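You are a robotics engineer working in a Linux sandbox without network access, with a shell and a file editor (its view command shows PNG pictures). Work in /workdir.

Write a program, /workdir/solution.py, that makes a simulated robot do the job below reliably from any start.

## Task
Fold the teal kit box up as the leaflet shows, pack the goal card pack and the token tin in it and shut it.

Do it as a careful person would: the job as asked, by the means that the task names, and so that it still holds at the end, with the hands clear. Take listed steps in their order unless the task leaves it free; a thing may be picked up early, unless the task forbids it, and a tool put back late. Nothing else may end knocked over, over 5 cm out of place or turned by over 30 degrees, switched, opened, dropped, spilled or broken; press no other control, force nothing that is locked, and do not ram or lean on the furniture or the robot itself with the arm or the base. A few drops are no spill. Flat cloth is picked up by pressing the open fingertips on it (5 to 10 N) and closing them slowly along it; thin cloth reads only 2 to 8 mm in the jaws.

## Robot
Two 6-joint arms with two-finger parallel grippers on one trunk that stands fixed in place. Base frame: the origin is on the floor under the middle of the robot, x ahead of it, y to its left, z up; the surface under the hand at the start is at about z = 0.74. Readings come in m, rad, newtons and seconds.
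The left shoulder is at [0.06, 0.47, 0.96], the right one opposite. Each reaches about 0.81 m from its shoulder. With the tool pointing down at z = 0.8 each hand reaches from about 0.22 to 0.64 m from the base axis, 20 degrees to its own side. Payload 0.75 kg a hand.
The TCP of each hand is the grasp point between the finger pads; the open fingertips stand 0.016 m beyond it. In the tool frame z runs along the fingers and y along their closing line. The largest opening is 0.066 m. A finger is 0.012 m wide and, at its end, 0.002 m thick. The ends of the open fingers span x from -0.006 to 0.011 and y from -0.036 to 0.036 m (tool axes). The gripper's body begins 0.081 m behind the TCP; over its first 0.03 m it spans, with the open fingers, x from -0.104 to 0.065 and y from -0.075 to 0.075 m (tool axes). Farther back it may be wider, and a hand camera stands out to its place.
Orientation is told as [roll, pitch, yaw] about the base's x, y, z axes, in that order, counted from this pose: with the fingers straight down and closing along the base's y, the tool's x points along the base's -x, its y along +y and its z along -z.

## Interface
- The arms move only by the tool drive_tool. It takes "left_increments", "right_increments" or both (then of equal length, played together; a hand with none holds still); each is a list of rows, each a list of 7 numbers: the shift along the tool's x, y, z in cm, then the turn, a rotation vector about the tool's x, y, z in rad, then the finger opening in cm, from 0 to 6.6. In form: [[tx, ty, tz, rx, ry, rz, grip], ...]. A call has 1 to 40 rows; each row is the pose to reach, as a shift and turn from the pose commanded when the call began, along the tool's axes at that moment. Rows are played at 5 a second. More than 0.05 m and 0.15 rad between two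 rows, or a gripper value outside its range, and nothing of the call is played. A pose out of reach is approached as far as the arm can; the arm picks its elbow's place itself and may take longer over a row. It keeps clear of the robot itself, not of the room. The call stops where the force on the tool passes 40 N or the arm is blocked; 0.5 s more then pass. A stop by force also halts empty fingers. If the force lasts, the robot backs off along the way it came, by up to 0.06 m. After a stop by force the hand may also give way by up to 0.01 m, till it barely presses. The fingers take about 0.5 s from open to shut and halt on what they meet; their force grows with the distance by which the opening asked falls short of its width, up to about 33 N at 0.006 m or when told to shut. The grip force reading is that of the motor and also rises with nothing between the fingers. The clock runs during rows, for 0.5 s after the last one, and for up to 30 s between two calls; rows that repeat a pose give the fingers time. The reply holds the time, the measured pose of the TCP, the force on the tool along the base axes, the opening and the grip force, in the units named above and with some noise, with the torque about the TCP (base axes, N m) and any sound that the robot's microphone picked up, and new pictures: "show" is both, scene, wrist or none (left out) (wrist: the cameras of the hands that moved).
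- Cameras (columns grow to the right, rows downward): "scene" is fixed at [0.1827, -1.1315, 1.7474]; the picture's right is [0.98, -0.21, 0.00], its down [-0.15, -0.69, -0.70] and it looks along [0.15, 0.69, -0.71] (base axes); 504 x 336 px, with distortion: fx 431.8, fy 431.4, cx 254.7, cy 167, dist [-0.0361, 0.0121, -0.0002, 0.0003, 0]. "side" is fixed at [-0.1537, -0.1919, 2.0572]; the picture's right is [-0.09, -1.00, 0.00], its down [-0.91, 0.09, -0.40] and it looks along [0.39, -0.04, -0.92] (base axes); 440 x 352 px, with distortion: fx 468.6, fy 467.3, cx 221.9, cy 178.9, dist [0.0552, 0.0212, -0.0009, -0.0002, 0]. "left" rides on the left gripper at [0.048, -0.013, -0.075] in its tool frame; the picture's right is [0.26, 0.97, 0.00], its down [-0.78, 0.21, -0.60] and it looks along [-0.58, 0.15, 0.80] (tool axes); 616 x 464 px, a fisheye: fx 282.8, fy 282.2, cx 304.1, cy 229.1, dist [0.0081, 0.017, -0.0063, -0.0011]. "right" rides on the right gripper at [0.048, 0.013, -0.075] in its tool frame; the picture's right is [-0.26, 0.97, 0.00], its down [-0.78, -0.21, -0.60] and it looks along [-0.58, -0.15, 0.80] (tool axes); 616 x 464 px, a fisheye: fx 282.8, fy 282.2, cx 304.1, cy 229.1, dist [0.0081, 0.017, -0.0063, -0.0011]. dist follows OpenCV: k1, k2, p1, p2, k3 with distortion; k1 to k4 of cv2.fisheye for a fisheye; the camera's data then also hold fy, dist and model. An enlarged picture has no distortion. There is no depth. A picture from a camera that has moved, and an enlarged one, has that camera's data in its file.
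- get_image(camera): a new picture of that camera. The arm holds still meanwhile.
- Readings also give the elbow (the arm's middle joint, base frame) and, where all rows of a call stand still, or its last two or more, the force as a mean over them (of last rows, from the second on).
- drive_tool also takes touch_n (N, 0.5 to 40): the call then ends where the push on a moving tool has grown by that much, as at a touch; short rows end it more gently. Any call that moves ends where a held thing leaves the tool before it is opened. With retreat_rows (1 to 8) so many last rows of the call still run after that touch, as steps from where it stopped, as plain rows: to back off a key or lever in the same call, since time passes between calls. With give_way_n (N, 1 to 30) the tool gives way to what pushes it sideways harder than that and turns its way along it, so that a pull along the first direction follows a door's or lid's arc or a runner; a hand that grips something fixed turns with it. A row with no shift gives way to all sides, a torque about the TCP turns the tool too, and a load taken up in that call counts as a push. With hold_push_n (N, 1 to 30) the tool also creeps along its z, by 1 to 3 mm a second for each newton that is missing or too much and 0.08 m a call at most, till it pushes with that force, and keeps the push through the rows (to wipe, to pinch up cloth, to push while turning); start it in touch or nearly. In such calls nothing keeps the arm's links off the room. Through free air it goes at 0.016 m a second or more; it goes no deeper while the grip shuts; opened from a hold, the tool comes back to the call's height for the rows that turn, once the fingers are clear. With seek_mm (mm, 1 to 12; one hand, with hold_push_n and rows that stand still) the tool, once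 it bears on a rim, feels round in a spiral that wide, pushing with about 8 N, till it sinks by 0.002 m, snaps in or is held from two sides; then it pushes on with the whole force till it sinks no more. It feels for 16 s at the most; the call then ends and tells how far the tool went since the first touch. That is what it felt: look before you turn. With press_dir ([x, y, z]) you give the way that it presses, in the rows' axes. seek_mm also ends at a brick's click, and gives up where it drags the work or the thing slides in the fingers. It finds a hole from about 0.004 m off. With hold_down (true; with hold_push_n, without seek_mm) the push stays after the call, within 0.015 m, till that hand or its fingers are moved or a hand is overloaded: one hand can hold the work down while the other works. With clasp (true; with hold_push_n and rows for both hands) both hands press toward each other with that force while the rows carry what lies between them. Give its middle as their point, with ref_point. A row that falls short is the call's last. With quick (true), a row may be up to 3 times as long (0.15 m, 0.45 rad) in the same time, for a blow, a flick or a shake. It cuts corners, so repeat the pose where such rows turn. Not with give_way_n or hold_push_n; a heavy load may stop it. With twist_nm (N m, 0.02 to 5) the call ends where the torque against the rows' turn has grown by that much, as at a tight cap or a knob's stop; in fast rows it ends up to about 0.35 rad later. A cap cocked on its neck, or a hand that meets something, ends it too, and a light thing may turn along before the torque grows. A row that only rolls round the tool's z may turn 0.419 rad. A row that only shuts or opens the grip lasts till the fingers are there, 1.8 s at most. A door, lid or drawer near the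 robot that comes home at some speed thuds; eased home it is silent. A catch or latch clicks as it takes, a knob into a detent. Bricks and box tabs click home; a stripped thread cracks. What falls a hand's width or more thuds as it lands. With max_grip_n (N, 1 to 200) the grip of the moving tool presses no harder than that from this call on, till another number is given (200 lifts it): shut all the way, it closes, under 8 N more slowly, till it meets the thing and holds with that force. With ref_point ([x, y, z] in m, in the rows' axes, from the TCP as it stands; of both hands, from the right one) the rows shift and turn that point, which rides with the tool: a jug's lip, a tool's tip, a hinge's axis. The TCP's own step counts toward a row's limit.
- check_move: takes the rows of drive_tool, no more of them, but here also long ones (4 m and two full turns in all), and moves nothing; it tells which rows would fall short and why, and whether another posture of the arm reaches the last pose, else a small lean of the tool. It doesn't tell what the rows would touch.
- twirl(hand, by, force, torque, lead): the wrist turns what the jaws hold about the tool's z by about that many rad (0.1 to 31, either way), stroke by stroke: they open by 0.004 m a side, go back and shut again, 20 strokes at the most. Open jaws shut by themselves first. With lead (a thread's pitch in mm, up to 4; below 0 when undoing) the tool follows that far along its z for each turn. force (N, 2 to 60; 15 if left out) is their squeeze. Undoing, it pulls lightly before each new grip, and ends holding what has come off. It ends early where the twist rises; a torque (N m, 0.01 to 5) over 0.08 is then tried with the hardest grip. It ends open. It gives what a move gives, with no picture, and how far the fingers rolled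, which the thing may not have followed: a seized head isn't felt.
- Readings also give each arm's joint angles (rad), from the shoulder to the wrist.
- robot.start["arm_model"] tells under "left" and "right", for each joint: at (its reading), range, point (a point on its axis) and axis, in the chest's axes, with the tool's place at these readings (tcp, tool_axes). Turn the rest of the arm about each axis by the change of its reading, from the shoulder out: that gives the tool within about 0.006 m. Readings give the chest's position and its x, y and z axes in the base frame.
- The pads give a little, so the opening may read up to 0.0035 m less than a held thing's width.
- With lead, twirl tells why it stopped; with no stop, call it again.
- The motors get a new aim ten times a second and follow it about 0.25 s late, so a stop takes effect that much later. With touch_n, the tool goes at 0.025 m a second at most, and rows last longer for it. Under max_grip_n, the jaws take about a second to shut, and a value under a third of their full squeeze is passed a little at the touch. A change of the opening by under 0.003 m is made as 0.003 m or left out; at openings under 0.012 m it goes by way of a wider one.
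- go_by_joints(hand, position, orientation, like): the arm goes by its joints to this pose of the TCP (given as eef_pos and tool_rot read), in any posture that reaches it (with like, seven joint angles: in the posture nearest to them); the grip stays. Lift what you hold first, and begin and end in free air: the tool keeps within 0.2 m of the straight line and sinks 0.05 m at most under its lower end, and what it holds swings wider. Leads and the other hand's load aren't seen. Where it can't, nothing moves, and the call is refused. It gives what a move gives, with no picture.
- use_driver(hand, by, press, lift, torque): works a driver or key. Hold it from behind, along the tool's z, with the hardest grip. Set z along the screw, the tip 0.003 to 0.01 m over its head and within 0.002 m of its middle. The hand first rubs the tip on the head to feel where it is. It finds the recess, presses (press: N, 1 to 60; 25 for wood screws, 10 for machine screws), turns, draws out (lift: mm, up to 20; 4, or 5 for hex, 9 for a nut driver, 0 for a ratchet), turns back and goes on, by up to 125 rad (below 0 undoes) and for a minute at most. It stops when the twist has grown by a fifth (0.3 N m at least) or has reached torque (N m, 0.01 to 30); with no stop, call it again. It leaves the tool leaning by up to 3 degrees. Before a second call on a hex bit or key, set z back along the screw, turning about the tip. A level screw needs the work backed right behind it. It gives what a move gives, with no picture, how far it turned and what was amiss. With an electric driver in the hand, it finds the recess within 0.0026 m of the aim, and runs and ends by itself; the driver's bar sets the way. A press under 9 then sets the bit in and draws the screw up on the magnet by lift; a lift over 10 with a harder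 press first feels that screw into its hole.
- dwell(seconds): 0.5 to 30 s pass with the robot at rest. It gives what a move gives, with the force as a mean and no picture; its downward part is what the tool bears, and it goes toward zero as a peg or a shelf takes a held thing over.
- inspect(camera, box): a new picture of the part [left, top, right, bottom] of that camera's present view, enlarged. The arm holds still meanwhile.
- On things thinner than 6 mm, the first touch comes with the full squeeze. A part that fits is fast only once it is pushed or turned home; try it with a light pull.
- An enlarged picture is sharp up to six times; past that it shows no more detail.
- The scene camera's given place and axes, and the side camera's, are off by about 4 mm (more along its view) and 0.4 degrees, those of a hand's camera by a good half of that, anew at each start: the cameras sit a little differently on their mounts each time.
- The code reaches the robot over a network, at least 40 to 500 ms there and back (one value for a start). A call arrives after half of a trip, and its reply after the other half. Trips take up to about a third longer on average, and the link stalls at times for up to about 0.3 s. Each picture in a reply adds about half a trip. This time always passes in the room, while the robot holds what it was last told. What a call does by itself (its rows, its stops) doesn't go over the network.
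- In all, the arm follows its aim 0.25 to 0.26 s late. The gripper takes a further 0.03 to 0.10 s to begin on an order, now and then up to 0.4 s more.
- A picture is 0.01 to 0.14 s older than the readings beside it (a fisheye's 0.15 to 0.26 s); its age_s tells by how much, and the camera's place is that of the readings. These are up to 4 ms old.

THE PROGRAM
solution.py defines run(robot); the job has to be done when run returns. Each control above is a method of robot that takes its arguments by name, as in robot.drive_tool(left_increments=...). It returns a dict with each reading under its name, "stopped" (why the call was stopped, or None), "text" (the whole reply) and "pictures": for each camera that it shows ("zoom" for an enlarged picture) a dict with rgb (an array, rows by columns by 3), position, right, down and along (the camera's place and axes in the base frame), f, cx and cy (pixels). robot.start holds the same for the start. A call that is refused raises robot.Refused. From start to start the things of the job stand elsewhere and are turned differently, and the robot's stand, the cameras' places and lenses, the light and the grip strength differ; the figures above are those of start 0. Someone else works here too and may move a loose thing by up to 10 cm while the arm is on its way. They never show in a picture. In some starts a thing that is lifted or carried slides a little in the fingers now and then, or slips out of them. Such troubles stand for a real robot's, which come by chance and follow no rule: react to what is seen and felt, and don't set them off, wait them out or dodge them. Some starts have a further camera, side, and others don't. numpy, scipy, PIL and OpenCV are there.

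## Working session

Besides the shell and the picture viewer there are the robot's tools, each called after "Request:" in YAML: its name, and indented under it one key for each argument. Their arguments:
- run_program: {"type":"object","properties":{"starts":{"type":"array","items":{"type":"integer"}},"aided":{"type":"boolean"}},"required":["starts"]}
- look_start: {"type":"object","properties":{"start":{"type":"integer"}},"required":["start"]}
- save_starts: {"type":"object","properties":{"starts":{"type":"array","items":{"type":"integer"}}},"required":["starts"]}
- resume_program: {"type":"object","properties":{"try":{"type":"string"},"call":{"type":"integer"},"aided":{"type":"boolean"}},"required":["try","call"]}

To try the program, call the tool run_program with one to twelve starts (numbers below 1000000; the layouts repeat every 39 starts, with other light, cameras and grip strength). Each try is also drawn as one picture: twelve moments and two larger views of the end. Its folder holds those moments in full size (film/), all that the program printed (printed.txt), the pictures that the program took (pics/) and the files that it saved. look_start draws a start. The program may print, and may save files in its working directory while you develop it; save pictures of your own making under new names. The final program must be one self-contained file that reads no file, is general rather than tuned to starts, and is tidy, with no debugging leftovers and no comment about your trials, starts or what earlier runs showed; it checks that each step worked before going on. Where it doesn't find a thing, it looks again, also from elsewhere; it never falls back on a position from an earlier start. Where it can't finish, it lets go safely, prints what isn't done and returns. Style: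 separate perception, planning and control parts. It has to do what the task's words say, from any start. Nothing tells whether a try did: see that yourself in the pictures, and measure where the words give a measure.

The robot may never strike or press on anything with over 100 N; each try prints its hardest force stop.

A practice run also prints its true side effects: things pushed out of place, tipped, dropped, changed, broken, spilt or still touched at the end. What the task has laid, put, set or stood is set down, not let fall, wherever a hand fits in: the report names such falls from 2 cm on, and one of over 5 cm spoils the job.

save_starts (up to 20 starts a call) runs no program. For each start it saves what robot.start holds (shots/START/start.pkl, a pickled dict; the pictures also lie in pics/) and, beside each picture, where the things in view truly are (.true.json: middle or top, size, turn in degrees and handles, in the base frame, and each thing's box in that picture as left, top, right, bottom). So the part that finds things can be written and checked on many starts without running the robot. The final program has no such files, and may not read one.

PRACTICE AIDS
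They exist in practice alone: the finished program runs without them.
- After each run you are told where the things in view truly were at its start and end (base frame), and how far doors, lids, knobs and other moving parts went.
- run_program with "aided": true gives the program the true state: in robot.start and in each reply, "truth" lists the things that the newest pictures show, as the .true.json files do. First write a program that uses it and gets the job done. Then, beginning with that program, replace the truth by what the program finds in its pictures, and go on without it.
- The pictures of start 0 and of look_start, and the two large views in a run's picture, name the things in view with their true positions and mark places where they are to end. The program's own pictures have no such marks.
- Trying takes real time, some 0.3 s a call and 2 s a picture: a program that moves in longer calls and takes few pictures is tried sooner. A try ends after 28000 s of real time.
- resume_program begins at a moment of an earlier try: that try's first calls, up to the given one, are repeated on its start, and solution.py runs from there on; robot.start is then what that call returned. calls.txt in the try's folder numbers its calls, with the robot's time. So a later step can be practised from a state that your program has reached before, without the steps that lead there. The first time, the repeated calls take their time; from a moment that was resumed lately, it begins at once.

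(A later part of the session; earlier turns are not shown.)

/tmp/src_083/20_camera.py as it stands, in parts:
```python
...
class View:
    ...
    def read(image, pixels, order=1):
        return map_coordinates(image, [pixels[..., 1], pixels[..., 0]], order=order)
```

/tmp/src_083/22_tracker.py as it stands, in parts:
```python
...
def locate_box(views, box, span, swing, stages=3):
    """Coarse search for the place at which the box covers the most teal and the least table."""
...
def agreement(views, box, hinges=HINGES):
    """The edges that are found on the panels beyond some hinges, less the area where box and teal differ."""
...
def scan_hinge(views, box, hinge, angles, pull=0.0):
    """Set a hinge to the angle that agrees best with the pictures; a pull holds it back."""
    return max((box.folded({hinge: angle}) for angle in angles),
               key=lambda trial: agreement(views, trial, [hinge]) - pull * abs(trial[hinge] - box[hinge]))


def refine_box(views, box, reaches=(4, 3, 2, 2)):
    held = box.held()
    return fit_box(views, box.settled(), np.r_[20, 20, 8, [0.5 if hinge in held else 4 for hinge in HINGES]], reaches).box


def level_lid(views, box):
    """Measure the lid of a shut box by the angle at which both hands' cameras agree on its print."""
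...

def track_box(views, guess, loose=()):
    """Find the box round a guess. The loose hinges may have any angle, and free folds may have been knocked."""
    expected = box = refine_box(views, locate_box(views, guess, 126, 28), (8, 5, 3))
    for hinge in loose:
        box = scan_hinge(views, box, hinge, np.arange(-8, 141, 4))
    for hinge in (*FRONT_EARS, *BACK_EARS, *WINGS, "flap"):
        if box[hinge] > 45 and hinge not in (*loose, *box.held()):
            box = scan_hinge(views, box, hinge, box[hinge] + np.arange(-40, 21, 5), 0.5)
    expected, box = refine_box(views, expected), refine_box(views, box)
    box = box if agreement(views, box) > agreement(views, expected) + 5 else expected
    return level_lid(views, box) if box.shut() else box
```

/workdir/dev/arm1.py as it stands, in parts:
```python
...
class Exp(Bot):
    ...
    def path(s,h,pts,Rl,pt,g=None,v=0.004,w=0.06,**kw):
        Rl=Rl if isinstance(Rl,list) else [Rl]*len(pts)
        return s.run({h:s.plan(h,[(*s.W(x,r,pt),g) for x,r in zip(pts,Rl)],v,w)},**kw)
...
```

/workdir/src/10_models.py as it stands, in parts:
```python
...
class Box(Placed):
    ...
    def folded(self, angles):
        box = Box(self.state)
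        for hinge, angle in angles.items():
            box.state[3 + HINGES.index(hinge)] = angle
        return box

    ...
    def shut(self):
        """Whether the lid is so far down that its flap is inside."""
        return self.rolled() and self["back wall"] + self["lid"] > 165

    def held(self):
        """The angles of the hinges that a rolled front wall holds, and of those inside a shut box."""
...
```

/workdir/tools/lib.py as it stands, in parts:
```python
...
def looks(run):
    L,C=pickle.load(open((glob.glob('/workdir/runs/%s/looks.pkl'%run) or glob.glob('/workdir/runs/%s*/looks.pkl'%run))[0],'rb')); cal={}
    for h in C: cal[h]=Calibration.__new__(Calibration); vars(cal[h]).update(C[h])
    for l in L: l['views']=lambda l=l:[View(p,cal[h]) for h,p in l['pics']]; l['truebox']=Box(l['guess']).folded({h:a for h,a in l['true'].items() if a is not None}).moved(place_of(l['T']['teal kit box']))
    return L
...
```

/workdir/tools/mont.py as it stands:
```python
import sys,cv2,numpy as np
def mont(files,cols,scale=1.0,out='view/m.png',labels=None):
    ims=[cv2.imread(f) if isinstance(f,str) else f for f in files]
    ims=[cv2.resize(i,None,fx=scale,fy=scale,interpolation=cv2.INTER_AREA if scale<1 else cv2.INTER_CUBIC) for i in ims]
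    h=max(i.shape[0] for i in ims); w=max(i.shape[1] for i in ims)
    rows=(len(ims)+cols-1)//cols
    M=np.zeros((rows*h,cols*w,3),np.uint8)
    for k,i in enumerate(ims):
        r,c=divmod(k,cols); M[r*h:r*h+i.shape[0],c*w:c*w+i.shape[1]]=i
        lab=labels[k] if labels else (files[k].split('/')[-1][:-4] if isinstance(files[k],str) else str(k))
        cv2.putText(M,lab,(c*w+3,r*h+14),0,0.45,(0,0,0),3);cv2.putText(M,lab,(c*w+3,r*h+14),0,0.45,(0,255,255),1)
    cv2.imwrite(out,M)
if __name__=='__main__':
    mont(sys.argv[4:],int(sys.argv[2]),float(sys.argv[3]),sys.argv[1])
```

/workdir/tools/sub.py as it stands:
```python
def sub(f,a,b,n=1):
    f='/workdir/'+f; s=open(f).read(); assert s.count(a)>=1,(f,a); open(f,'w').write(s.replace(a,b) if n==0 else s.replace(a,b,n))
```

```bash
cd /workdir && cat src/10_models.py src/33_stages.py; cat tools/track.py
```

```text
# ======================================================================================
# Models: the box, the things to pack, the arms and the grippers
# ======================================================================================

CARD = 2.7
MID = CARD / 2
FLOOR_U, FLOOR_V, WALL, WALL_TOP = 84.0, 71.6, 43.1, 6.7
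EAR_V, WING_U, LID_V, FLAP_V = 68.2, 79.6, 114.7, 247.6
SIDE_NAME = {1: "far", -1: "near"}
END_NAME = {1: "back", -1: "front"}

Panel = namedtuple("Panel", "parent hinge outward outline")


def make_panels():
    """The flat blank, parents first; outlines run counter-clockwise."""
    def mirrored(points):
        return [(-u, v) for u, v in points[::-1]]

    def both(points):
        return points + mirrored(points)

    panels = {
        "floor": Panel(None, None, None, both([(84, -71.6), (84, 71.6)])),
        "front wall": Panel("floor", (0, -71.6), (0, -1), both([(84, -114.7), (84, -71.6)])),
        "wall top": Panel("front wall", (0, -114.7), (0, -1), both([(81.5, -121.4), (81.5, -114.7)])),
        "inner wall": Panel("wall top", (0, -121.4), (0, -1), both(
            [(28, -162), (30, -164.7), (61, -164.7), (63, -162), (78.5, -162), (81.5, -121.4)])),
        "back wall": Panel("floor", (0, 71.6), (0, 1), both([(84, 71.6), (84, 114.7)])),
        "lid": Panel("back wall", (0, 114.7), (0, 1), both([(79.7, 114.7), (79.7, 247.6)])),
        "flap": Panel("lid", (0, 247.6), (0, 1), both([(74.5, 247.6), (63, 282)])),
    }
    for s, name in SIDE_NAME.items():
        placed = list if s > 0 else mirrored
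        side = name + " side"
        panels[side] = Panel("floor", (84 * s, 0), (s, 0), placed(
            [(84, -68.2), (127.2, -68.2), (127.2, 68.2), (84, 68.2)]))
        panels[name + " front ear"] = Panel(side, (0, -68.2), (0, -1), placed(
            [(86.8, -123.5), (115, -123.5), (125, -107), (125, -68.2), (86.8, -68.2)]))
        panels[name + " back ear"] = Panel(side, (0, 68.2), (0, 1), placed(
            [(86.8, 68.2), (125, 68.2), (125, 100), (115, 117.5), (86.8, 117.5)]))
        panels[name + " wing"] = Panel("lid", (79.6 * s, 0), (s, 0), placed(
            [(79.6, 120.5), (88, 123), (98, 131), (108, 144), (114.5, 158), (114.5, 227), (79.6, 240.5)]))
    return panels


PANELS = make_panels()
NAMES = list(PANELS)
HINGES = NAMES[1:]
SIDES, FRONT_EARS, BACK_EARS, WINGS = (tuple(f"{name} {part}" for name in SIDE_NAME.values())
                                       for part in ("side", "front ear", "back ear", "wing"))


def chain(name):
    """The hinges between the floor and a panel."""
    return [] if name == "floor" else chain(PANELS[name].parent) + [name]


def hull_lines(outline):
    """Outward normals and offsets of an outline's convex hull."""
    hull = cv2.convexHull(np.array(outline, np.float32))[:, 0].astype(float)
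    edge = np.roll(hull, -1, 0) - hull
    normal = np.c_[edge[:, 1], -edge[:, 0]] / length(edge)[:, None]
    return normal, (hull * normal).sum(1)


HULLS = [hull_lines(panel.outline) for panel in PANELS.values()]
CARRIES = np.array([[hinge in chain(name) for hinge in HINGES] for name in NAMES])


def outside_by(index, points):
    """How far points of a panel's plane lie outside its outline."""
    normal, offset = HULLS[index]
    return (points[..., :2] @ normal.T - offset).max(-1)


def crease_at(index, point):
    """The hinge on which a point of a panel's outline lies, or -1 on a cut edge."""
    for other, name in enumerate(NAMES):
        joined = PANELS[name].parent == NAMES[index] or PANELS[NAMES[index]].parent == name
        if joined and outside_by(other, point) < 0.5:
            return max(index, other) - 1
    return -1


def sample_panels(edge_step=4.0, face_step=13.0):
    """Rows of (panel, u, v, du, dv, hinge) along the outlines and of (panel, u, v) on the faces."""
    edges, faces = [], []
    for index, panel in enumerate(PANELS.values()):
        outline = np.array(panel.outline, float)
        for a, b in zip(outline, np.roll(outline, -1, 0)):
            count = int(length(b - a) / edge_step)
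            for i in range(count):
                point = a + (b - a) * (i + 0.5) / count
                edges.append((index, *point, *(b - a) / length(b - a), crease_at(index, point)))
        low, high = outline.min(0) + 3, outline.max(0) - 3
        grid = product(*(np.linspace(a, b, int((b - a) / face_step) + 2) for a, b in zip(low, high)))
        faces += [(index, *point) for point in grid if outside_by(index, np.array(point)) < -2.9]
    return np.array(edges), np.array(faces)


EDGE_SAMPLES, FACE_SAMPLES = sample_panels()


class Placed:
    """Something with a frame on the table, at a place (x, y, yaw)."""

    place = None

    @property
    def origin(self):
        return vec(*self.place[:2], TABLE)

    @property
    def axes(self):
        return about(2, self.place[2])

    def to_base(self, points):
        return np.asarray(points, float) @ self.axes.T + self.origin

    def to_own(self, points):
        return (np.asarray(points, float) - self.origin) @ self.axes


class Box(Placed):
    """Place and hinge angles of the box."""

    name = "box"

    def __init__(self, state=()):
        self.state = np.zeros(3 + len(HINGES))
        self.state[:len(state)] = state
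        self.place = self.state[:3]

    def __getitem__(self, hinge):
        return self.state[3 + HINGES.index(hinge)]

    def folded(self, angles):
        box = Box(self.state)
        for hinge, angle in angles.items():
            box.state[3 + HINGES.index(hinge)] = angle
        return box

    def moved(self, place):
        return Box(np.r_[place, self.state[3:]])

    def shifted(self, by):
        return self.moved((*self.to_base(by)[:2], self.place[2]))

    def rolled(self):
        """Whether the inner wall is down behind the front wall; nothing else keeps that upright."""
        return self["front wall"] > 75

    def shut(self):
        """Whether the lid is so far down that its flap is inside."""
        return self.rolled() and self["back wall"] + self["lid"] > 165

    def held(self):
        """The angles of the hinges that a rolled front wall holds, and of those inside a shut box."""
        if not self.rolled():
            return {}
        held = dict.fromkeys(("front wall", *SIDES, *FRONT_EARS), 89) | {"wall top": 86, "inner wall": 94}
        if self.shut():
            held |= dict.fromkeys((*BACK_EARS, *WINGS), 92) | {"flap": 86}
        return held

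    def settled(self):
        return self.folded(self.held())

    def outline(self):
        return self.points(EDGE_SAMPLES)

    def footprint(self):
        """Points of the table that lie under the box."""
        points = np.vstack([self.points(), self.outline()[::2]])
        return np.c_[points[:, :2], np.full(len(points), TABLE)]

    def frames(self):
        """For each panel, the turn and shift from the flat blank to the base frame."""
        frames = {"floor": (self.axes, self.origin)}
        for name, angle in zip(HINGES, self.state[3:]):
            parent, hinge, outward, _ = PANELS[name]
            turn, shift = frames[parent]
            fold = rotation(vec(outward[1], -outward[0], 0) * angle * DEG)
            pivot = vec(*hinge, MID)
            frames[name] = turn @ fold, shift + turn @ (pivot - fold @ pivot)
        return tuple(map(np.array, zip(*frames.values())))

    def points(self, samples=FACE_SAMPLES):
        """Samples in the middle of the card, in the base frame."""
        turns, shifts = self.frames()
        index = samples[:, 0].astype(int)
        flat = np.c_[samples[:, 1:3], np.full(len(samples), MID)]
        return np.einsum("nij,nj->ni", turns[index], flat) + shifts[index]


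THING_HEIGHT = 19.0
PLATE_EDGE, PLATE_HEIGHTS = 170.0, (50.0, 93.0)
TABLE_DEPTH = 490.0
LEAFLET_SLOPE, LEAFLET_HEIGHT = 0.73, 265.0


def outside(*gaps):
    """Distance from a region, given how far a point lies beyond each of its faces."""
    gaps = np.broadcast_arrays(*gaps)
    return np.sqrt(sum(np.maximum(gap, 0) ** 2 for gap in gaps)) + np.minimum(np.maximum.reduce(gaps), 0)


class Room(namedtuple("Room", "far end leaflet_foot leaflet_edge")):
    """The table's far edge (x) and left end (y), and the foot (x) and left edge (y) of the leaning leaflet."""

    def clearance(self, points):
        """How much room points in the base frame have to spare."""
        x, y, z = points[..., 0], points[..., 1], points[..., 2] - TABLE
        plate = outside(x - PLATE_EDGE, z - PLATE_HEIGHTS[1], PLATE_HEIGHTS[0] - z) - 20
        wall = self.far - x - np.where(z < 160, 15, 30)
        slope = (self.leaflet_foot + LEAFLET_SLOPE * z - x) / np.hypot(1, LEAFLET_SLOPE)
        leaflet = outside(slope, y - self.leaflet_edge, z - LEAFLET_HEIGHT) - 8
        table = np.where(z < -4, y - self.end - 8, np.inf)
        return np.minimum(np.minimum(plate, wall), np.minimum(leaflet, table))

    def support(self, points):
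        """How far points lie inside the table's outline."""
        return np.minimum(self.end - points[..., 1], points[..., 0] - (self.far - TABLE_DEPTH))


def body_clearance(points):
    """How much room commanded points have from the part of its body that the robot keeps its hands off."""
    return outside(points[..., 0] - PLATE_EDGE, points[..., 2] - TABLE - PLATE_HEIGHTS[1]) - 15


class Thing(Placed):
    """A flat thing with rounded corners, lying at some height; it is gripped across its own x axis."""

    def __init__(self, name, half, rounding, place=(0, 0, 0), base=0.0):
        self.name, self.half, self.rounding, self.place, self.base = name, vec(*half), rounding, vec(*place), base
        self.round = rounding == max(half)

    def moved(self, place, base=None):
        return Thing(self.name, self.half, self.rounding, place, self.base if base is None else base)

    def riding(self, before, after):
        """The thing after the box that it lies in has moved."""
        return self.moved((*after.to_base(before.to_own(self.origin))[:2], self.place[2] + after.place[2] - before.place[2]))

    def distance(self, points):
        own = self.to_own(points)
        gaps = np.abs(own[..., :2]) - self.half + self.rounding
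        return outside(outside(gaps[..., 0], gaps[..., 1]) - self.rounding, own[..., 2] - self.base - THING_HEIGHT)

    def rim(self, inset=0.0, count=48):
        """Points round the top face in its own frame."""
        angles = np.arange(count) * 360 / count
        rays = np.c_[cos(angles), sin(angles)]
        reach = self.half[0] - inset if self.round else 1 / np.abs(rays / (self.half - inset)).max(1)[:, None]
        return np.c_[rays * reach, np.full(count, self.base + THING_HEIGHT)]

    def outline(self):
        return self.to_base(np.vstack([self.rim(), self.rim() - THING_HEIGHT * UP]))


PACK = Thing("goal card pack", (28, 43), 0)
TIN = Thing("token tin", (27, 27), 27)


UPPER_ARM, FOREARM, HAND_LENGTH = np.hypot(59.5, 300.0), 300.0, 199.8
ELBOW_OFFSET = np.arctan2(59.5, 300.0)
JOINT_RANGE = np.array([(-175, 175), (-104, 70), (2, 178), (-175, 175), (-105, 126), (-175, 175)]) * DEG
JOINT_AXES = ((2, -1), (1, 1), (1, 1), (2, -1), (1, 1), (2, -1))
LINKS = np.array([(0, 0, 0), (59.5, 0, 300), (0, 0, 200), (0, 0, 100), (0, 0, 105), (0, 0, 94.8)])
SHOULDER = {LEFT: vec(60, 470, 960), RIGHT: vec(60, -470, 960)}


def forward(hand, joints):
    """TCP, tool axes, and a point on and the direction of each joint's axis."""
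    point, axes, pivots, directions = SHOULDER[hand], np.eye(3), [], []
    for (axis, sign), link, angle in zip(JOINT_AXES, LINKS, joints):
        pivots.append(point)
        directions.append(sign * axes[:, axis])
        axes = axes @ about(axis, sign * angle / DEG)
        point = point + axes @ link
    return point, axes, np.array(pivots), np.array(directions)


def inverse(hand, tcp, axes):
    """Joint angles (elbow up, wrist unflipped) for one pose or a stack of poses."""
    wrist = tcp - HAND_LENGTH * axes[..., 2] - SHOULDER[hand]
    out, height = np.hypot(wrist[..., 0], wrist[..., 1]), wrist[..., 2]
    bend = np.arccos(np.clip((out ** 2 + height ** 2 - UPPER_ARM ** 2 - FOREARM ** 2)
                             / (2 * UPPER_ARM * FOREARM), -1, 1))
    waist = -np.arctan2(wrist[..., 1], wrist[..., 0])
    upper = np.arctan2(out, height) - np.arctan2(FOREARM * np.sin(bend), UPPER_ARM + FOREARM * np.cos(bend))
    rest = about(1, -(upper + bend) / DEG) @ about(2, waist / DEG) @ axes
    return np.stack([waist, upper - ELBOW_OFFSET, bend + ELBOW_OFFSET,
                     -np.arctan2(rest[..., 1, 2], rest[..., 0, 2]),
                     np.arccos(np.clip(rest[..., 2, 2], -1, 1)),
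                     -np.arctan2(rest[..., 2, 1], -rest[..., 2, 0])], -1)


def tool_pose(reply, hand):
    """The TCP and the tool axes as a reply reads them."""
    axes = Rotation.from_euler("xyz", reply[hand + "_tool_rot"]).as_matrix() @ TOOL_DOWN
    return 1000 * np.array(reply[hand + "_eef_pos"]), axes


class Stage(namedtuple("Stage", "name step supports goals peak clicks needs", defaults=(None, 0, ()))):
    """A fold: its moves, the points of the box that need table under them, and (least, aim, most) for hinges.

    The first of the goals is the hinge that the step bends up to the peak angle, if it has one.
    Some folds are also heard to click home, and some need earlier folds to be still in place.
    """

    @property
    def hinge(self):
        return next(iter(self.goals), None)

    def act(self, hands, more=0):
        if self.peak is None:
            return self.step(hands)
        return self.step(hands, peak=min(self.peak + more, 22.5 + 1.5 * self.goals[self.hinge][2], 185))

    def expected(self, box):
        return box.folded({hinge: aim for hinge, (_, aim, _) in self.goals.items()}).settled()

    def done(self, box, slack=0):
        """Whether the goals are met; bending a crease again can't make up for too much."""
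        return all(least - slack <= box[hinge] and (self.peak or box[hinge] <= most + slack)
                   for hinge, (least, _, most) in self.goals.items())


PASSING = 172.0     # how far from the box's middle a hand passes the raised lid


def reach_in(hands):
    """Stands for packing when the box's place is chosen: both hands reach the floor, and one can pass the lid."""
    for u in (-38, 27):
        hands.approach(**{hand: Way((u, 0, 8), attitude(), TIP, OPEN) for hand in HANDS})
    for v in (20, 150):
        hands.approach(left=Way((PASSING, v, 60), attitude(-90), TIP, OPEN))


def make_stages():
    """The folds in the leaflet's order. Creases of the lid can only be bent while the back wall lies flat."""
    floor, tipped = [(84, 80), (-84, 80)], [(0, 165), (80, 120), (-80, 120)]
    stages = [Stage("crease the lid", crease_lid, [(-55, 115), (0, 150)], {"lid": (17, 24, 45)}, 72)]
    stages += [Stage(f"raise the {name} side", partial(fold_side, s=s), tipped, {name + " side": (74, 82, 98)}, 158)
               for s, name in SIDE_NAME.items()]
    for f, goal, peak in ((1, (82, 88, 105), 165), (-1, (70, 81, 95), 155)):
        stages += [Stage(f"turn in the {name} {END_NAME[f]} ear", partial(fold_ear, s=s, f=f), [(40, 105), (-40, 105)],
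                         {f"{name} {END_NAME[f]} ear": goal}, peak) for s, name in SIDE_NAME.items()]
    stages += [
        Stage("crease the inner wall", crease_inner_wall, tipped, {"inner wall": (35, 54, 130)}),
        Stage("lock the front wall", lock_front, tipped,
              {"front wall": (80, 89, 98), "wall top": (55, 88, 110), "inner wall": (70, 92, 125)},
              clicks=2, needs=FRONT_EARS)]
    stages += [Stage(f"turn in the {SIDE_NAME[s]} wing", partial(fold_wing, s=s), [(80, 235), (-80, 235)],
                     {SIDE_NAME[s] + " wing": (85, 91, 115)}, 172) for s in (-1, 1)]
    return stages + [
        Stage("turn in the flap", fold_flap, [(70, 250), (-70, 250)], {"flap": (48, 60, 80)}, 113, needs=WINGS),
        Stage("raise the back wall", raise_back_wall, floor, {"back wall": (28, 43, 95)},
              needs=(*BACK_EARS, *WINGS, "flap")),
        Stage("pack the box", reach_in, floor, {}),
        Stage("shut the lid", shut_lid, floor, {"back wall": (80, 87, 98), "lid": (89, 94, 105)})]


STAGES = make_stages()


# ======================================================================================
# Planning: the hands' moves for shifting things
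# ======================================================================================

GRIP_FORCE, DRAG_WEIGHT = 10.0, 17.0
HOVER = 75.0


class Hold(namedtuple("Hold", "hand way grips")):
    """How a hand takes something, in that thing's own frame: between the fingers, or pressing on it."""

    def kind(self, work):
        return work.name, self.hand, self.grips, *self.way.at[:2]


def fingertip(pitch):
    return TIP if pitch == 0 else HEEL if pitch > 0 else TOE


def pinches_on_side(s):
    """Ways to pinch a side; that also sets it upright."""
    return [[Hold(hand, Way(vec(s * FLOOR_U, 0, 18), attitude(heading, pitch), TIP, 56), True)]
            for hand in HANDS for heading in (-90, 90) for pitch in (-20, 0, 20)]


def holds_on_box(box):
    """Ways to take the box: one hand pinches a side that stands, or else both press on the ends of flat walls."""
    def pressing(hand, v, postures):
        return [Hold(hand, Way(vec(u, v, 2), attitude(*angles), fingertip(angles[1]), SHUT), False)
                for u in (-72, 72) for angles in postures]

    holds = [hold for s, name in SIDE_NAME.items() if box[name + " side"] > 58 for hold in pinches_on_side(s)]
    return holds or list(product(pressing(LEFT, 93, [(-90, 22, 0), (-90, 35, 0), (0, 0, -15), (0, -15, -15), (0, 20, -15)]),
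                                 pressing(RIGHT, -93, [(90, 22, 0), (90, 35, 0), (0, 0, 20), (0, -15, 20), (0, 20, 20)])))


def holds_on_top(thing):
    """Ways to press both fingertips on a thing's top; they slip if the hand leans farther."""
    return [Hold(hand, Way((thing.base + THING_HEIGHT - 1) * UP, attitude(heading, pitch), HEEL, 30), False)
            for hand in HANDS for heading in ([0] if thing.round else range(0, 180, 30)) for pitch in (15, 35)]


def grips_on(thing):
    """Ways to take a thing between the fingers."""
    def way(pitch):
        return Way((thing.base + 3 + 6 * abs(sin(pitch)) + 5 * cos(pitch)) * UP, attitude(90, pitch), (3, 0, 11), OPEN)

    return [Hold(hand, way(pitch), True) for hand in HANDS for pitch in (-15, 0, 15, 28, 40, 50)]


def hover(hold):
    return hold.way._replace(at=hold.way.at + HOVER * UP - (*(HOVER / 2 * hold.way.axes[:2, 2]), 0), grip=OPEN)


def between_places(first, last, step=10.0):
    count = int(max(length(last[:2] - first[:2]), 1.5 * abs(last[2] - first[2])) / step) + 2
    return np.linspace(first, last, count)


def ridden(work, hold, place, **changes):
    """The waypoint that takes the held work to a place."""
    moved = work.moved(place)
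    return Way(work.to_own(moved.to_base(hold.way.at)), work.axes.T @ moved.axes @ hold.way.axes, **changes)


def dragging(work, hold, place):
    """The force with which a hand that presses on the work takes it toward a place."""
    friction = 0.33 if isinstance(work, Box) else 0.22
    return (not hold.grips) * DRAG_WEIGHT * (friction * capped((ridden(work, hold, place).at - hold.way.at) / 10, 1) - UP)


def slide(hands, holds, place):
    """Press on the work, and slide it over the table to a place."""
    work = hands.work
    holds = {hold.hand: hold for hold in holds}
    pushes = {hand: dragging(work, hold, place) for hand, hold in holds.items()}
    ends = {hand: ridden(work, hold, place, force=pushes[hand]) for hand, hold in holds.items()}
    hands.move(**{hand: [Way(grip=hold.way.grip), Way(hold.way.at + 50 * UP, hold.way.axes), *press_on(hold.way.at, DRAG_WEIGHT)]
                  for hand, hold in holds.items()})
    hands.move(**{hand: [ridden(work, hold, p, force=pushes[hand]) for p in between_places(work.place, place)] + [Way()]
                  for hand, hold in holds.items()})
    for _ in range(3):
        if max(length((ends[hand].at - hands.tip(hand))[:2]) for hand in holds) > 4:
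            pushes = {hand: pushes[hand] + capped(hands.missing(hand) * (1, 1, 0), 1.5) for hand in holds}
            hands.move(**{hand: [Way(force=pushes[hand], rows=2)] for hand in holds})
    hands.move(**{hand: [Way(force=-DRAG_WEIGHT * UP), *lift_off(ends[hand].at, HOVER)] for hand in holds})


def tow(hands, hold, place):
    """Pinch a side of the box and draw the box to a place."""
    work, hand, at = hands.work, hold.hand, hold.way.at
    end, back = ridden(work, hold, place), -hold.way.axes[:, 2]
    hands.go(hand, Way(at + 50 * back, hold.way.axes, grip=hold.way.grip), Way(at + 30 * back, rows=2), Way(at, step=8), Way())
    hands.go(hand, Way(grip=SHUT, rows=5), max_grip_n=2 * GRIP_FORCE)
    ways = [ridden(work, hold, p) for p in between_places(work.place, place)]
    hands.go(hand, *[way._replace(at=way.at + 3 * UP) for way in ways], Way(), end, Way(grip=hold.way.grip, rows=5),
             Way(end.at - 40 * end.axes[:, 2], step=10), Way(end.at + HOVER * UP), max_grip_n=200)


def transfer(hands, hold, route, base):
    """Grip the work, carry it along a route of (x, y, yaw, height) and set it down on a surface at height base."""
    work, hand, at = hands.work, hold.hand, hold.way.at

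    def carried_to(place, height, step, slack=0):
        way = ridden(work, hold, place, step=step)
        return way._replace(at=way.at + (height - work.base) * UP + slack)

    hands.go(hand, Way(at + 50 * UP, hold.way.axes), Way(at + 24 * UP, step=12, rows=3), Way(rows=2))
    hands.go(hand, Way(at + 0.8 * (hands.aim(hand) - hands.tip(hand)), step=6), Way(rows=2))
    hands.go(hand, Way(grip=SHUT, rows=6), max_grip_n=GRIP_FORCE)
    if abs(hands.width(hand) + 1.5 - 2 * work.half[0]) > 5:
        hands.go(hand, Way(grip=OPEN, rows=3), Way(at + HOVER * UP, step=12), max_grip_n=200)
        raise Trouble(f"the fingers missed the {work.name}")
    hands.holding = hand
    place = route[-1, :3]
    slack = hands.tip(hand) - at
    hands.go(hand, *[carried_to(row[:3], row[3], 14) for row in route], carried_to(place, route[-1, 3] - 6, 2), Way(rows=2))
    slack = work.axes.T @ work.moved(place).axes @ slack + 0.8 * (hands.aim(hand) - hands.tip(hand))
    hands.go(hand, carried_to(place, base + 8, 8, slack), carried_to(place, base - 2, 2, slack), Way(rows=2))
    hands.holding = None
    hands.go(hand, Way(grip=min(2 * work.half[0] + 9, OPEN), rows=4), carried_to(place, base + 25, 5, slack),
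             carried_to(place, base + HOVER, 14), max_grip_n=200)
"""offline tracker check: track.py run [run...]; prints only the errors"""
exec(open('/workdir/tools/lib.py').read())
WATCHED=[h for h in HINGES if "ear" in h or "wing" in h or h=="flap"]
SHORT={'front wall':'fw','wall top':'wt','inner wall':'iw','back wall':'bw','lid':'lid','flap':'flap','far side':'Fs','near side':'Ns','far front ear':'Ffe','near front ear':'Nfe','far back ear':'Fbe','near back ear':'Nbe','far wing':'Fw','near wing':'Nw'}
for r in sys.argv[1:]:
  out=[]; tt=0
  for i,l in enumerate(looks(r)):
    if not l['loose'] and not os.environ.get('ALL'): continue
    g=Box(l["guess"]); g=g.moved(g.place+float(os.environ.get("OFF",0))*vec(70*cos(i*77),70*sin(i*77),14*(-1)**i)); t=time.time(); b=track_box(l["views"](),g,l["loose"]); tt=max(tt,time.time()-t); T=l['true']; d=b.place-l['truebox'].place
    bad=['%s%s=%d/%d'%('*'*(h in l['loose']),SHORT[h],b[h],T[h]) for h in HINGES if T[h] is not None and abs(T[h]-b[h])>float(os.environ.get('TOL',4.5))]
    if bad or abs(d).max()>7: out.append('%d:%s%s'%(i,d.round() if abs(d).max()>7 else '',' '.join(bad)))
  print(r,"%.1fs"%tt,' | '.join(out),flush=True)
```

```bash
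cd /workdir && cat tools/lib.py | head -80; ls; cat tools/stub.py; python3 tools/track.py 090 083_start9
```

```text
import glob,sys,pickle,json,os,time
for _f in sorted(glob.glob('/workdir/src/[0-8]*.py')): exec(compile(open(_f).read(),_f,'exec'))
np.set_printoptions(precision=1,suppress=True,linewidth=190)
sys.path.insert(0,'/workdir/tools')
from mont import mont
def start(n): return pickle.load(open('/workdir/shots/%d/start.pkl'%n,'rb'))
def truth0(n):
    T={}
    for f in glob.glob('/workdir/shots/%d/pics/*.true.json'%n):
        for t in json.load(open(f))['things']: T[t['name']]=t
    return T
def overlay(view,box,reach=2,base=None):
    im=np.clip(view.rgb[...,::-1],0,255).astype(np.uint8).copy() if base is None else base
    im[view.known<.5]=im[view.known<.5]//2+np.array([40,0,40],np.uint8)
    _,_,px,n=visible_edges(view,box); o,f=find_edges(view,px,n,reach)
    for p,a,b in zip(px,o,f): cv2.circle(im,tuple(np.round(p*8).astype(int).tolist()),8,(0,255,0) if b and abs(a)<1 else (0,255,255) if b else (0,0,255),-1,cv2.LINE_AA,3)
    return im
LAY=[(640,225),(650,245),(645,225),(670,280),(600,280),(590,285),(705,210),(700,180),(595,290),(595,345),(600,280),(690,220),(730,270),(650,210),(645,340),(650,275),(595,335),(700,220),(700,140),(645,335)]
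def room0(n): f,e=LAY[n]; return Room(f,e,f-215,e-480)
def place_of(t): return vec(*np.array(t['centre'][:2])*1000,t['yaw'])
def things0(n): T=truth0(n); return [t.moved(place_of(T[t.name])) for t in(PACK,TIN)]
def looks(run):
    L,C=pickle.load(open((glob.glob('/workdir/runs/%s/looks.pkl'%run) or glob.glob('/workdir/runs/%s*/looks.pkl'%run))[0],'rb')); cal={}
    for h in C: cal[h]=Calibration.__new__(Calibration); vars(cal[h]).update(C[h])
    for l in L: l['views']=lambda l=l:[View(p,cal[h]) for h,p in l['pics']]; l['truebox']=Box(l['guess']).folded({h:a for h,a in l['true'].items() if a is not None}).moved(place_of(l['T']['teal kit box']))
    return L
def crop(view,box,im,pad=12,size=420):
    px=view.project(box.outline()); lo=np.clip(px.min(0)-pad,0,None).astype(int); hi=(px.max(0)+pad).astype(int); c=im[lo[1]:hi[1],lo[0]:hi[0]]; k=size/max(c.shape[:2]); c=cv2.resize(c,None,fx=k,fy=k,interpolation=cv2.INTER_CUBIC)
    o=np.zeros((size,size,3),np.uint8); o[:c.shape[0],:c.shape[1]]=c[:size,:size]; return o
dev
pics
runs
shots
solution.py
src
start0
tools
view
exec(open('/workdir/tools/debug.py').read())
def run(robot): debug(robot)
090 2.5s 0:[ -9. -28.   0.]*fw=88/48 *wt=86/1 *iw=94/55 Fs=88/83 Fw=-5/0 Ns=88/76 Nfe=88/81 | 1:[ -8. -28.   0.]*fw=88/48 *wt=85/1 *iw=93/55 Fs=88/83 Fw=-9/0 Ns=88/76 Nfe=89/81 | 2:*wt=61/1 *iw=22/80 Ns=85/76 | 6:*wt=86/79 *iw=94/99 | 8:wt=86/79 iw=94/99 | 10:wt=85/79 iw=94/99
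083_start9 2.6s 8:Ffe=6/-7 | 10:Ffe=7/-7 Nbe=6/-7 | 12:Ffe=6/-7 Nbe=8/-7 | 15:Ffe=4/-7 | 25:[ -6. -10.  -0.]*fw=4/50 *wt=3/-4 *iw=91/25 Fs=87/68 Ffe=94/83 Fbe=81/87 Ns=89/62 Nfe=95/81 Nbe=71/86
```

```bash
cd /workdir && python3 - <<'E'
import sys; sys.path.insert(0,'tools')
from sub import sub
s=open('src/22_tracker.py').read()
old=s[s.index('def track_box'):]
new='''def rescan(views, box, loose):
    """Try the loose hinges at any angle, and the free folds as if they had been knocked."""
    for hinge in loose:
        box = scan_hinge(views, box, hinge, np.arange(-8, 141, 4))
    for hinge in (*FRONT_EARS, *BACK_EARS, *WINGS, "flap"):
        if box[hinge] > 45 and hinge not in (*loose, *box.held()):
            box = scan_hinge(views, box, hinge, box[hinge] + np.arange(-40, 21, 5), 0.5)
    return refine_box(views, box)


def track_box(views, guess, loose=()):
    """Find the box round a guess; where the front wall is among the loose hinges, it may not be rolled at all."""
    guesses = [guess]
    if "front wall" in loose:
        guesses += [guess.folded(dict.fromkeys((*SIDES, *FRONT_EARS), 80) | {"front wall": angle, "wall top": 0,
                                                                             "inner wall": 55}) for angle in (5, 45)]
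    found = [refine_box(views, locate_box(views, trial, 126, 28), (8, 5, 3)) for trial in guesses]
    expected = refine_box(views, found[0])
    box = max([expected, *[rescan(views, box, loose) for box in found]],
              key=lambda box: agreement(views, box) + 5 * (box is expected))
    return level_lid(views, box) if box.shut() else box
'''
sub('src/22_tracker.py',old,new)
sub('src/33_stages.py','{"front wall": (80, 89, 98), "wall top": (55, 88, 110), "inner wall": (70, 92, 125)}','{"front wall": (80, 89, 98), "inner wall": (70, 92, 125), "wall top": (55, 88, 110)}')
E
cat > /tmp/t1.py <<'E'
exec(open('/workdir/tools/lib.py').read())
for r in sys.argv[1:]:
  for i,l in enumerate(looks(r)):
    if 'front wall' not in l['loose']: continue
    g=Box(l['guess']); t=time.time(); b=track_box(l['views'](),g,['front wall','inner wall','wall top']); T=l['true']
    print(r,i,'%.1fs'%(time.time()-t),(b.place-l['truebox'].place).round(),' '.join('%s=%d/%d'%(''.join(w[0] for w in h.split()),b[h],T[h]) for h in HINGES if T[h] is not None and (abs(T[h]-b[h])>4.5 or h in l['loose'])),flush=True)
E
python3 /tmp/t1.py 090 089 088 083_start9 083_start2 083_start14 083_start7 2>&1 | tail -30
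```

```text
090 0 7.0s [-2.  9. -0.] fw=36/48 wt=0/1 iw=68/55 ffe=75/84 fbe=99/88 fw=7/0 nfe=70/81 nbe=99/87
090 1 7.4s [-4.  1. -0.] fw=48/48 wt=2/1 iw=53/55
090 2 7.3s [-3.  0. -0.] fw=39/13 wt=3/1 iw=59/80
090 6 7.0s [-3. -1. -0.] fw=89/89 wt=86/79 iw=94/99
089 0 7.3s [-3. -1. -0.] fw=89/89 wt=86/80 iw=93/98
Traceback (most recent call last):
  File "/tmp/t1.py", line 3, in <module>
    for i,l in enumerate(looks(r)):
                         ~~~~~^^^
  File "<string>", line 23, in looks
IndexError: list index out of range
```

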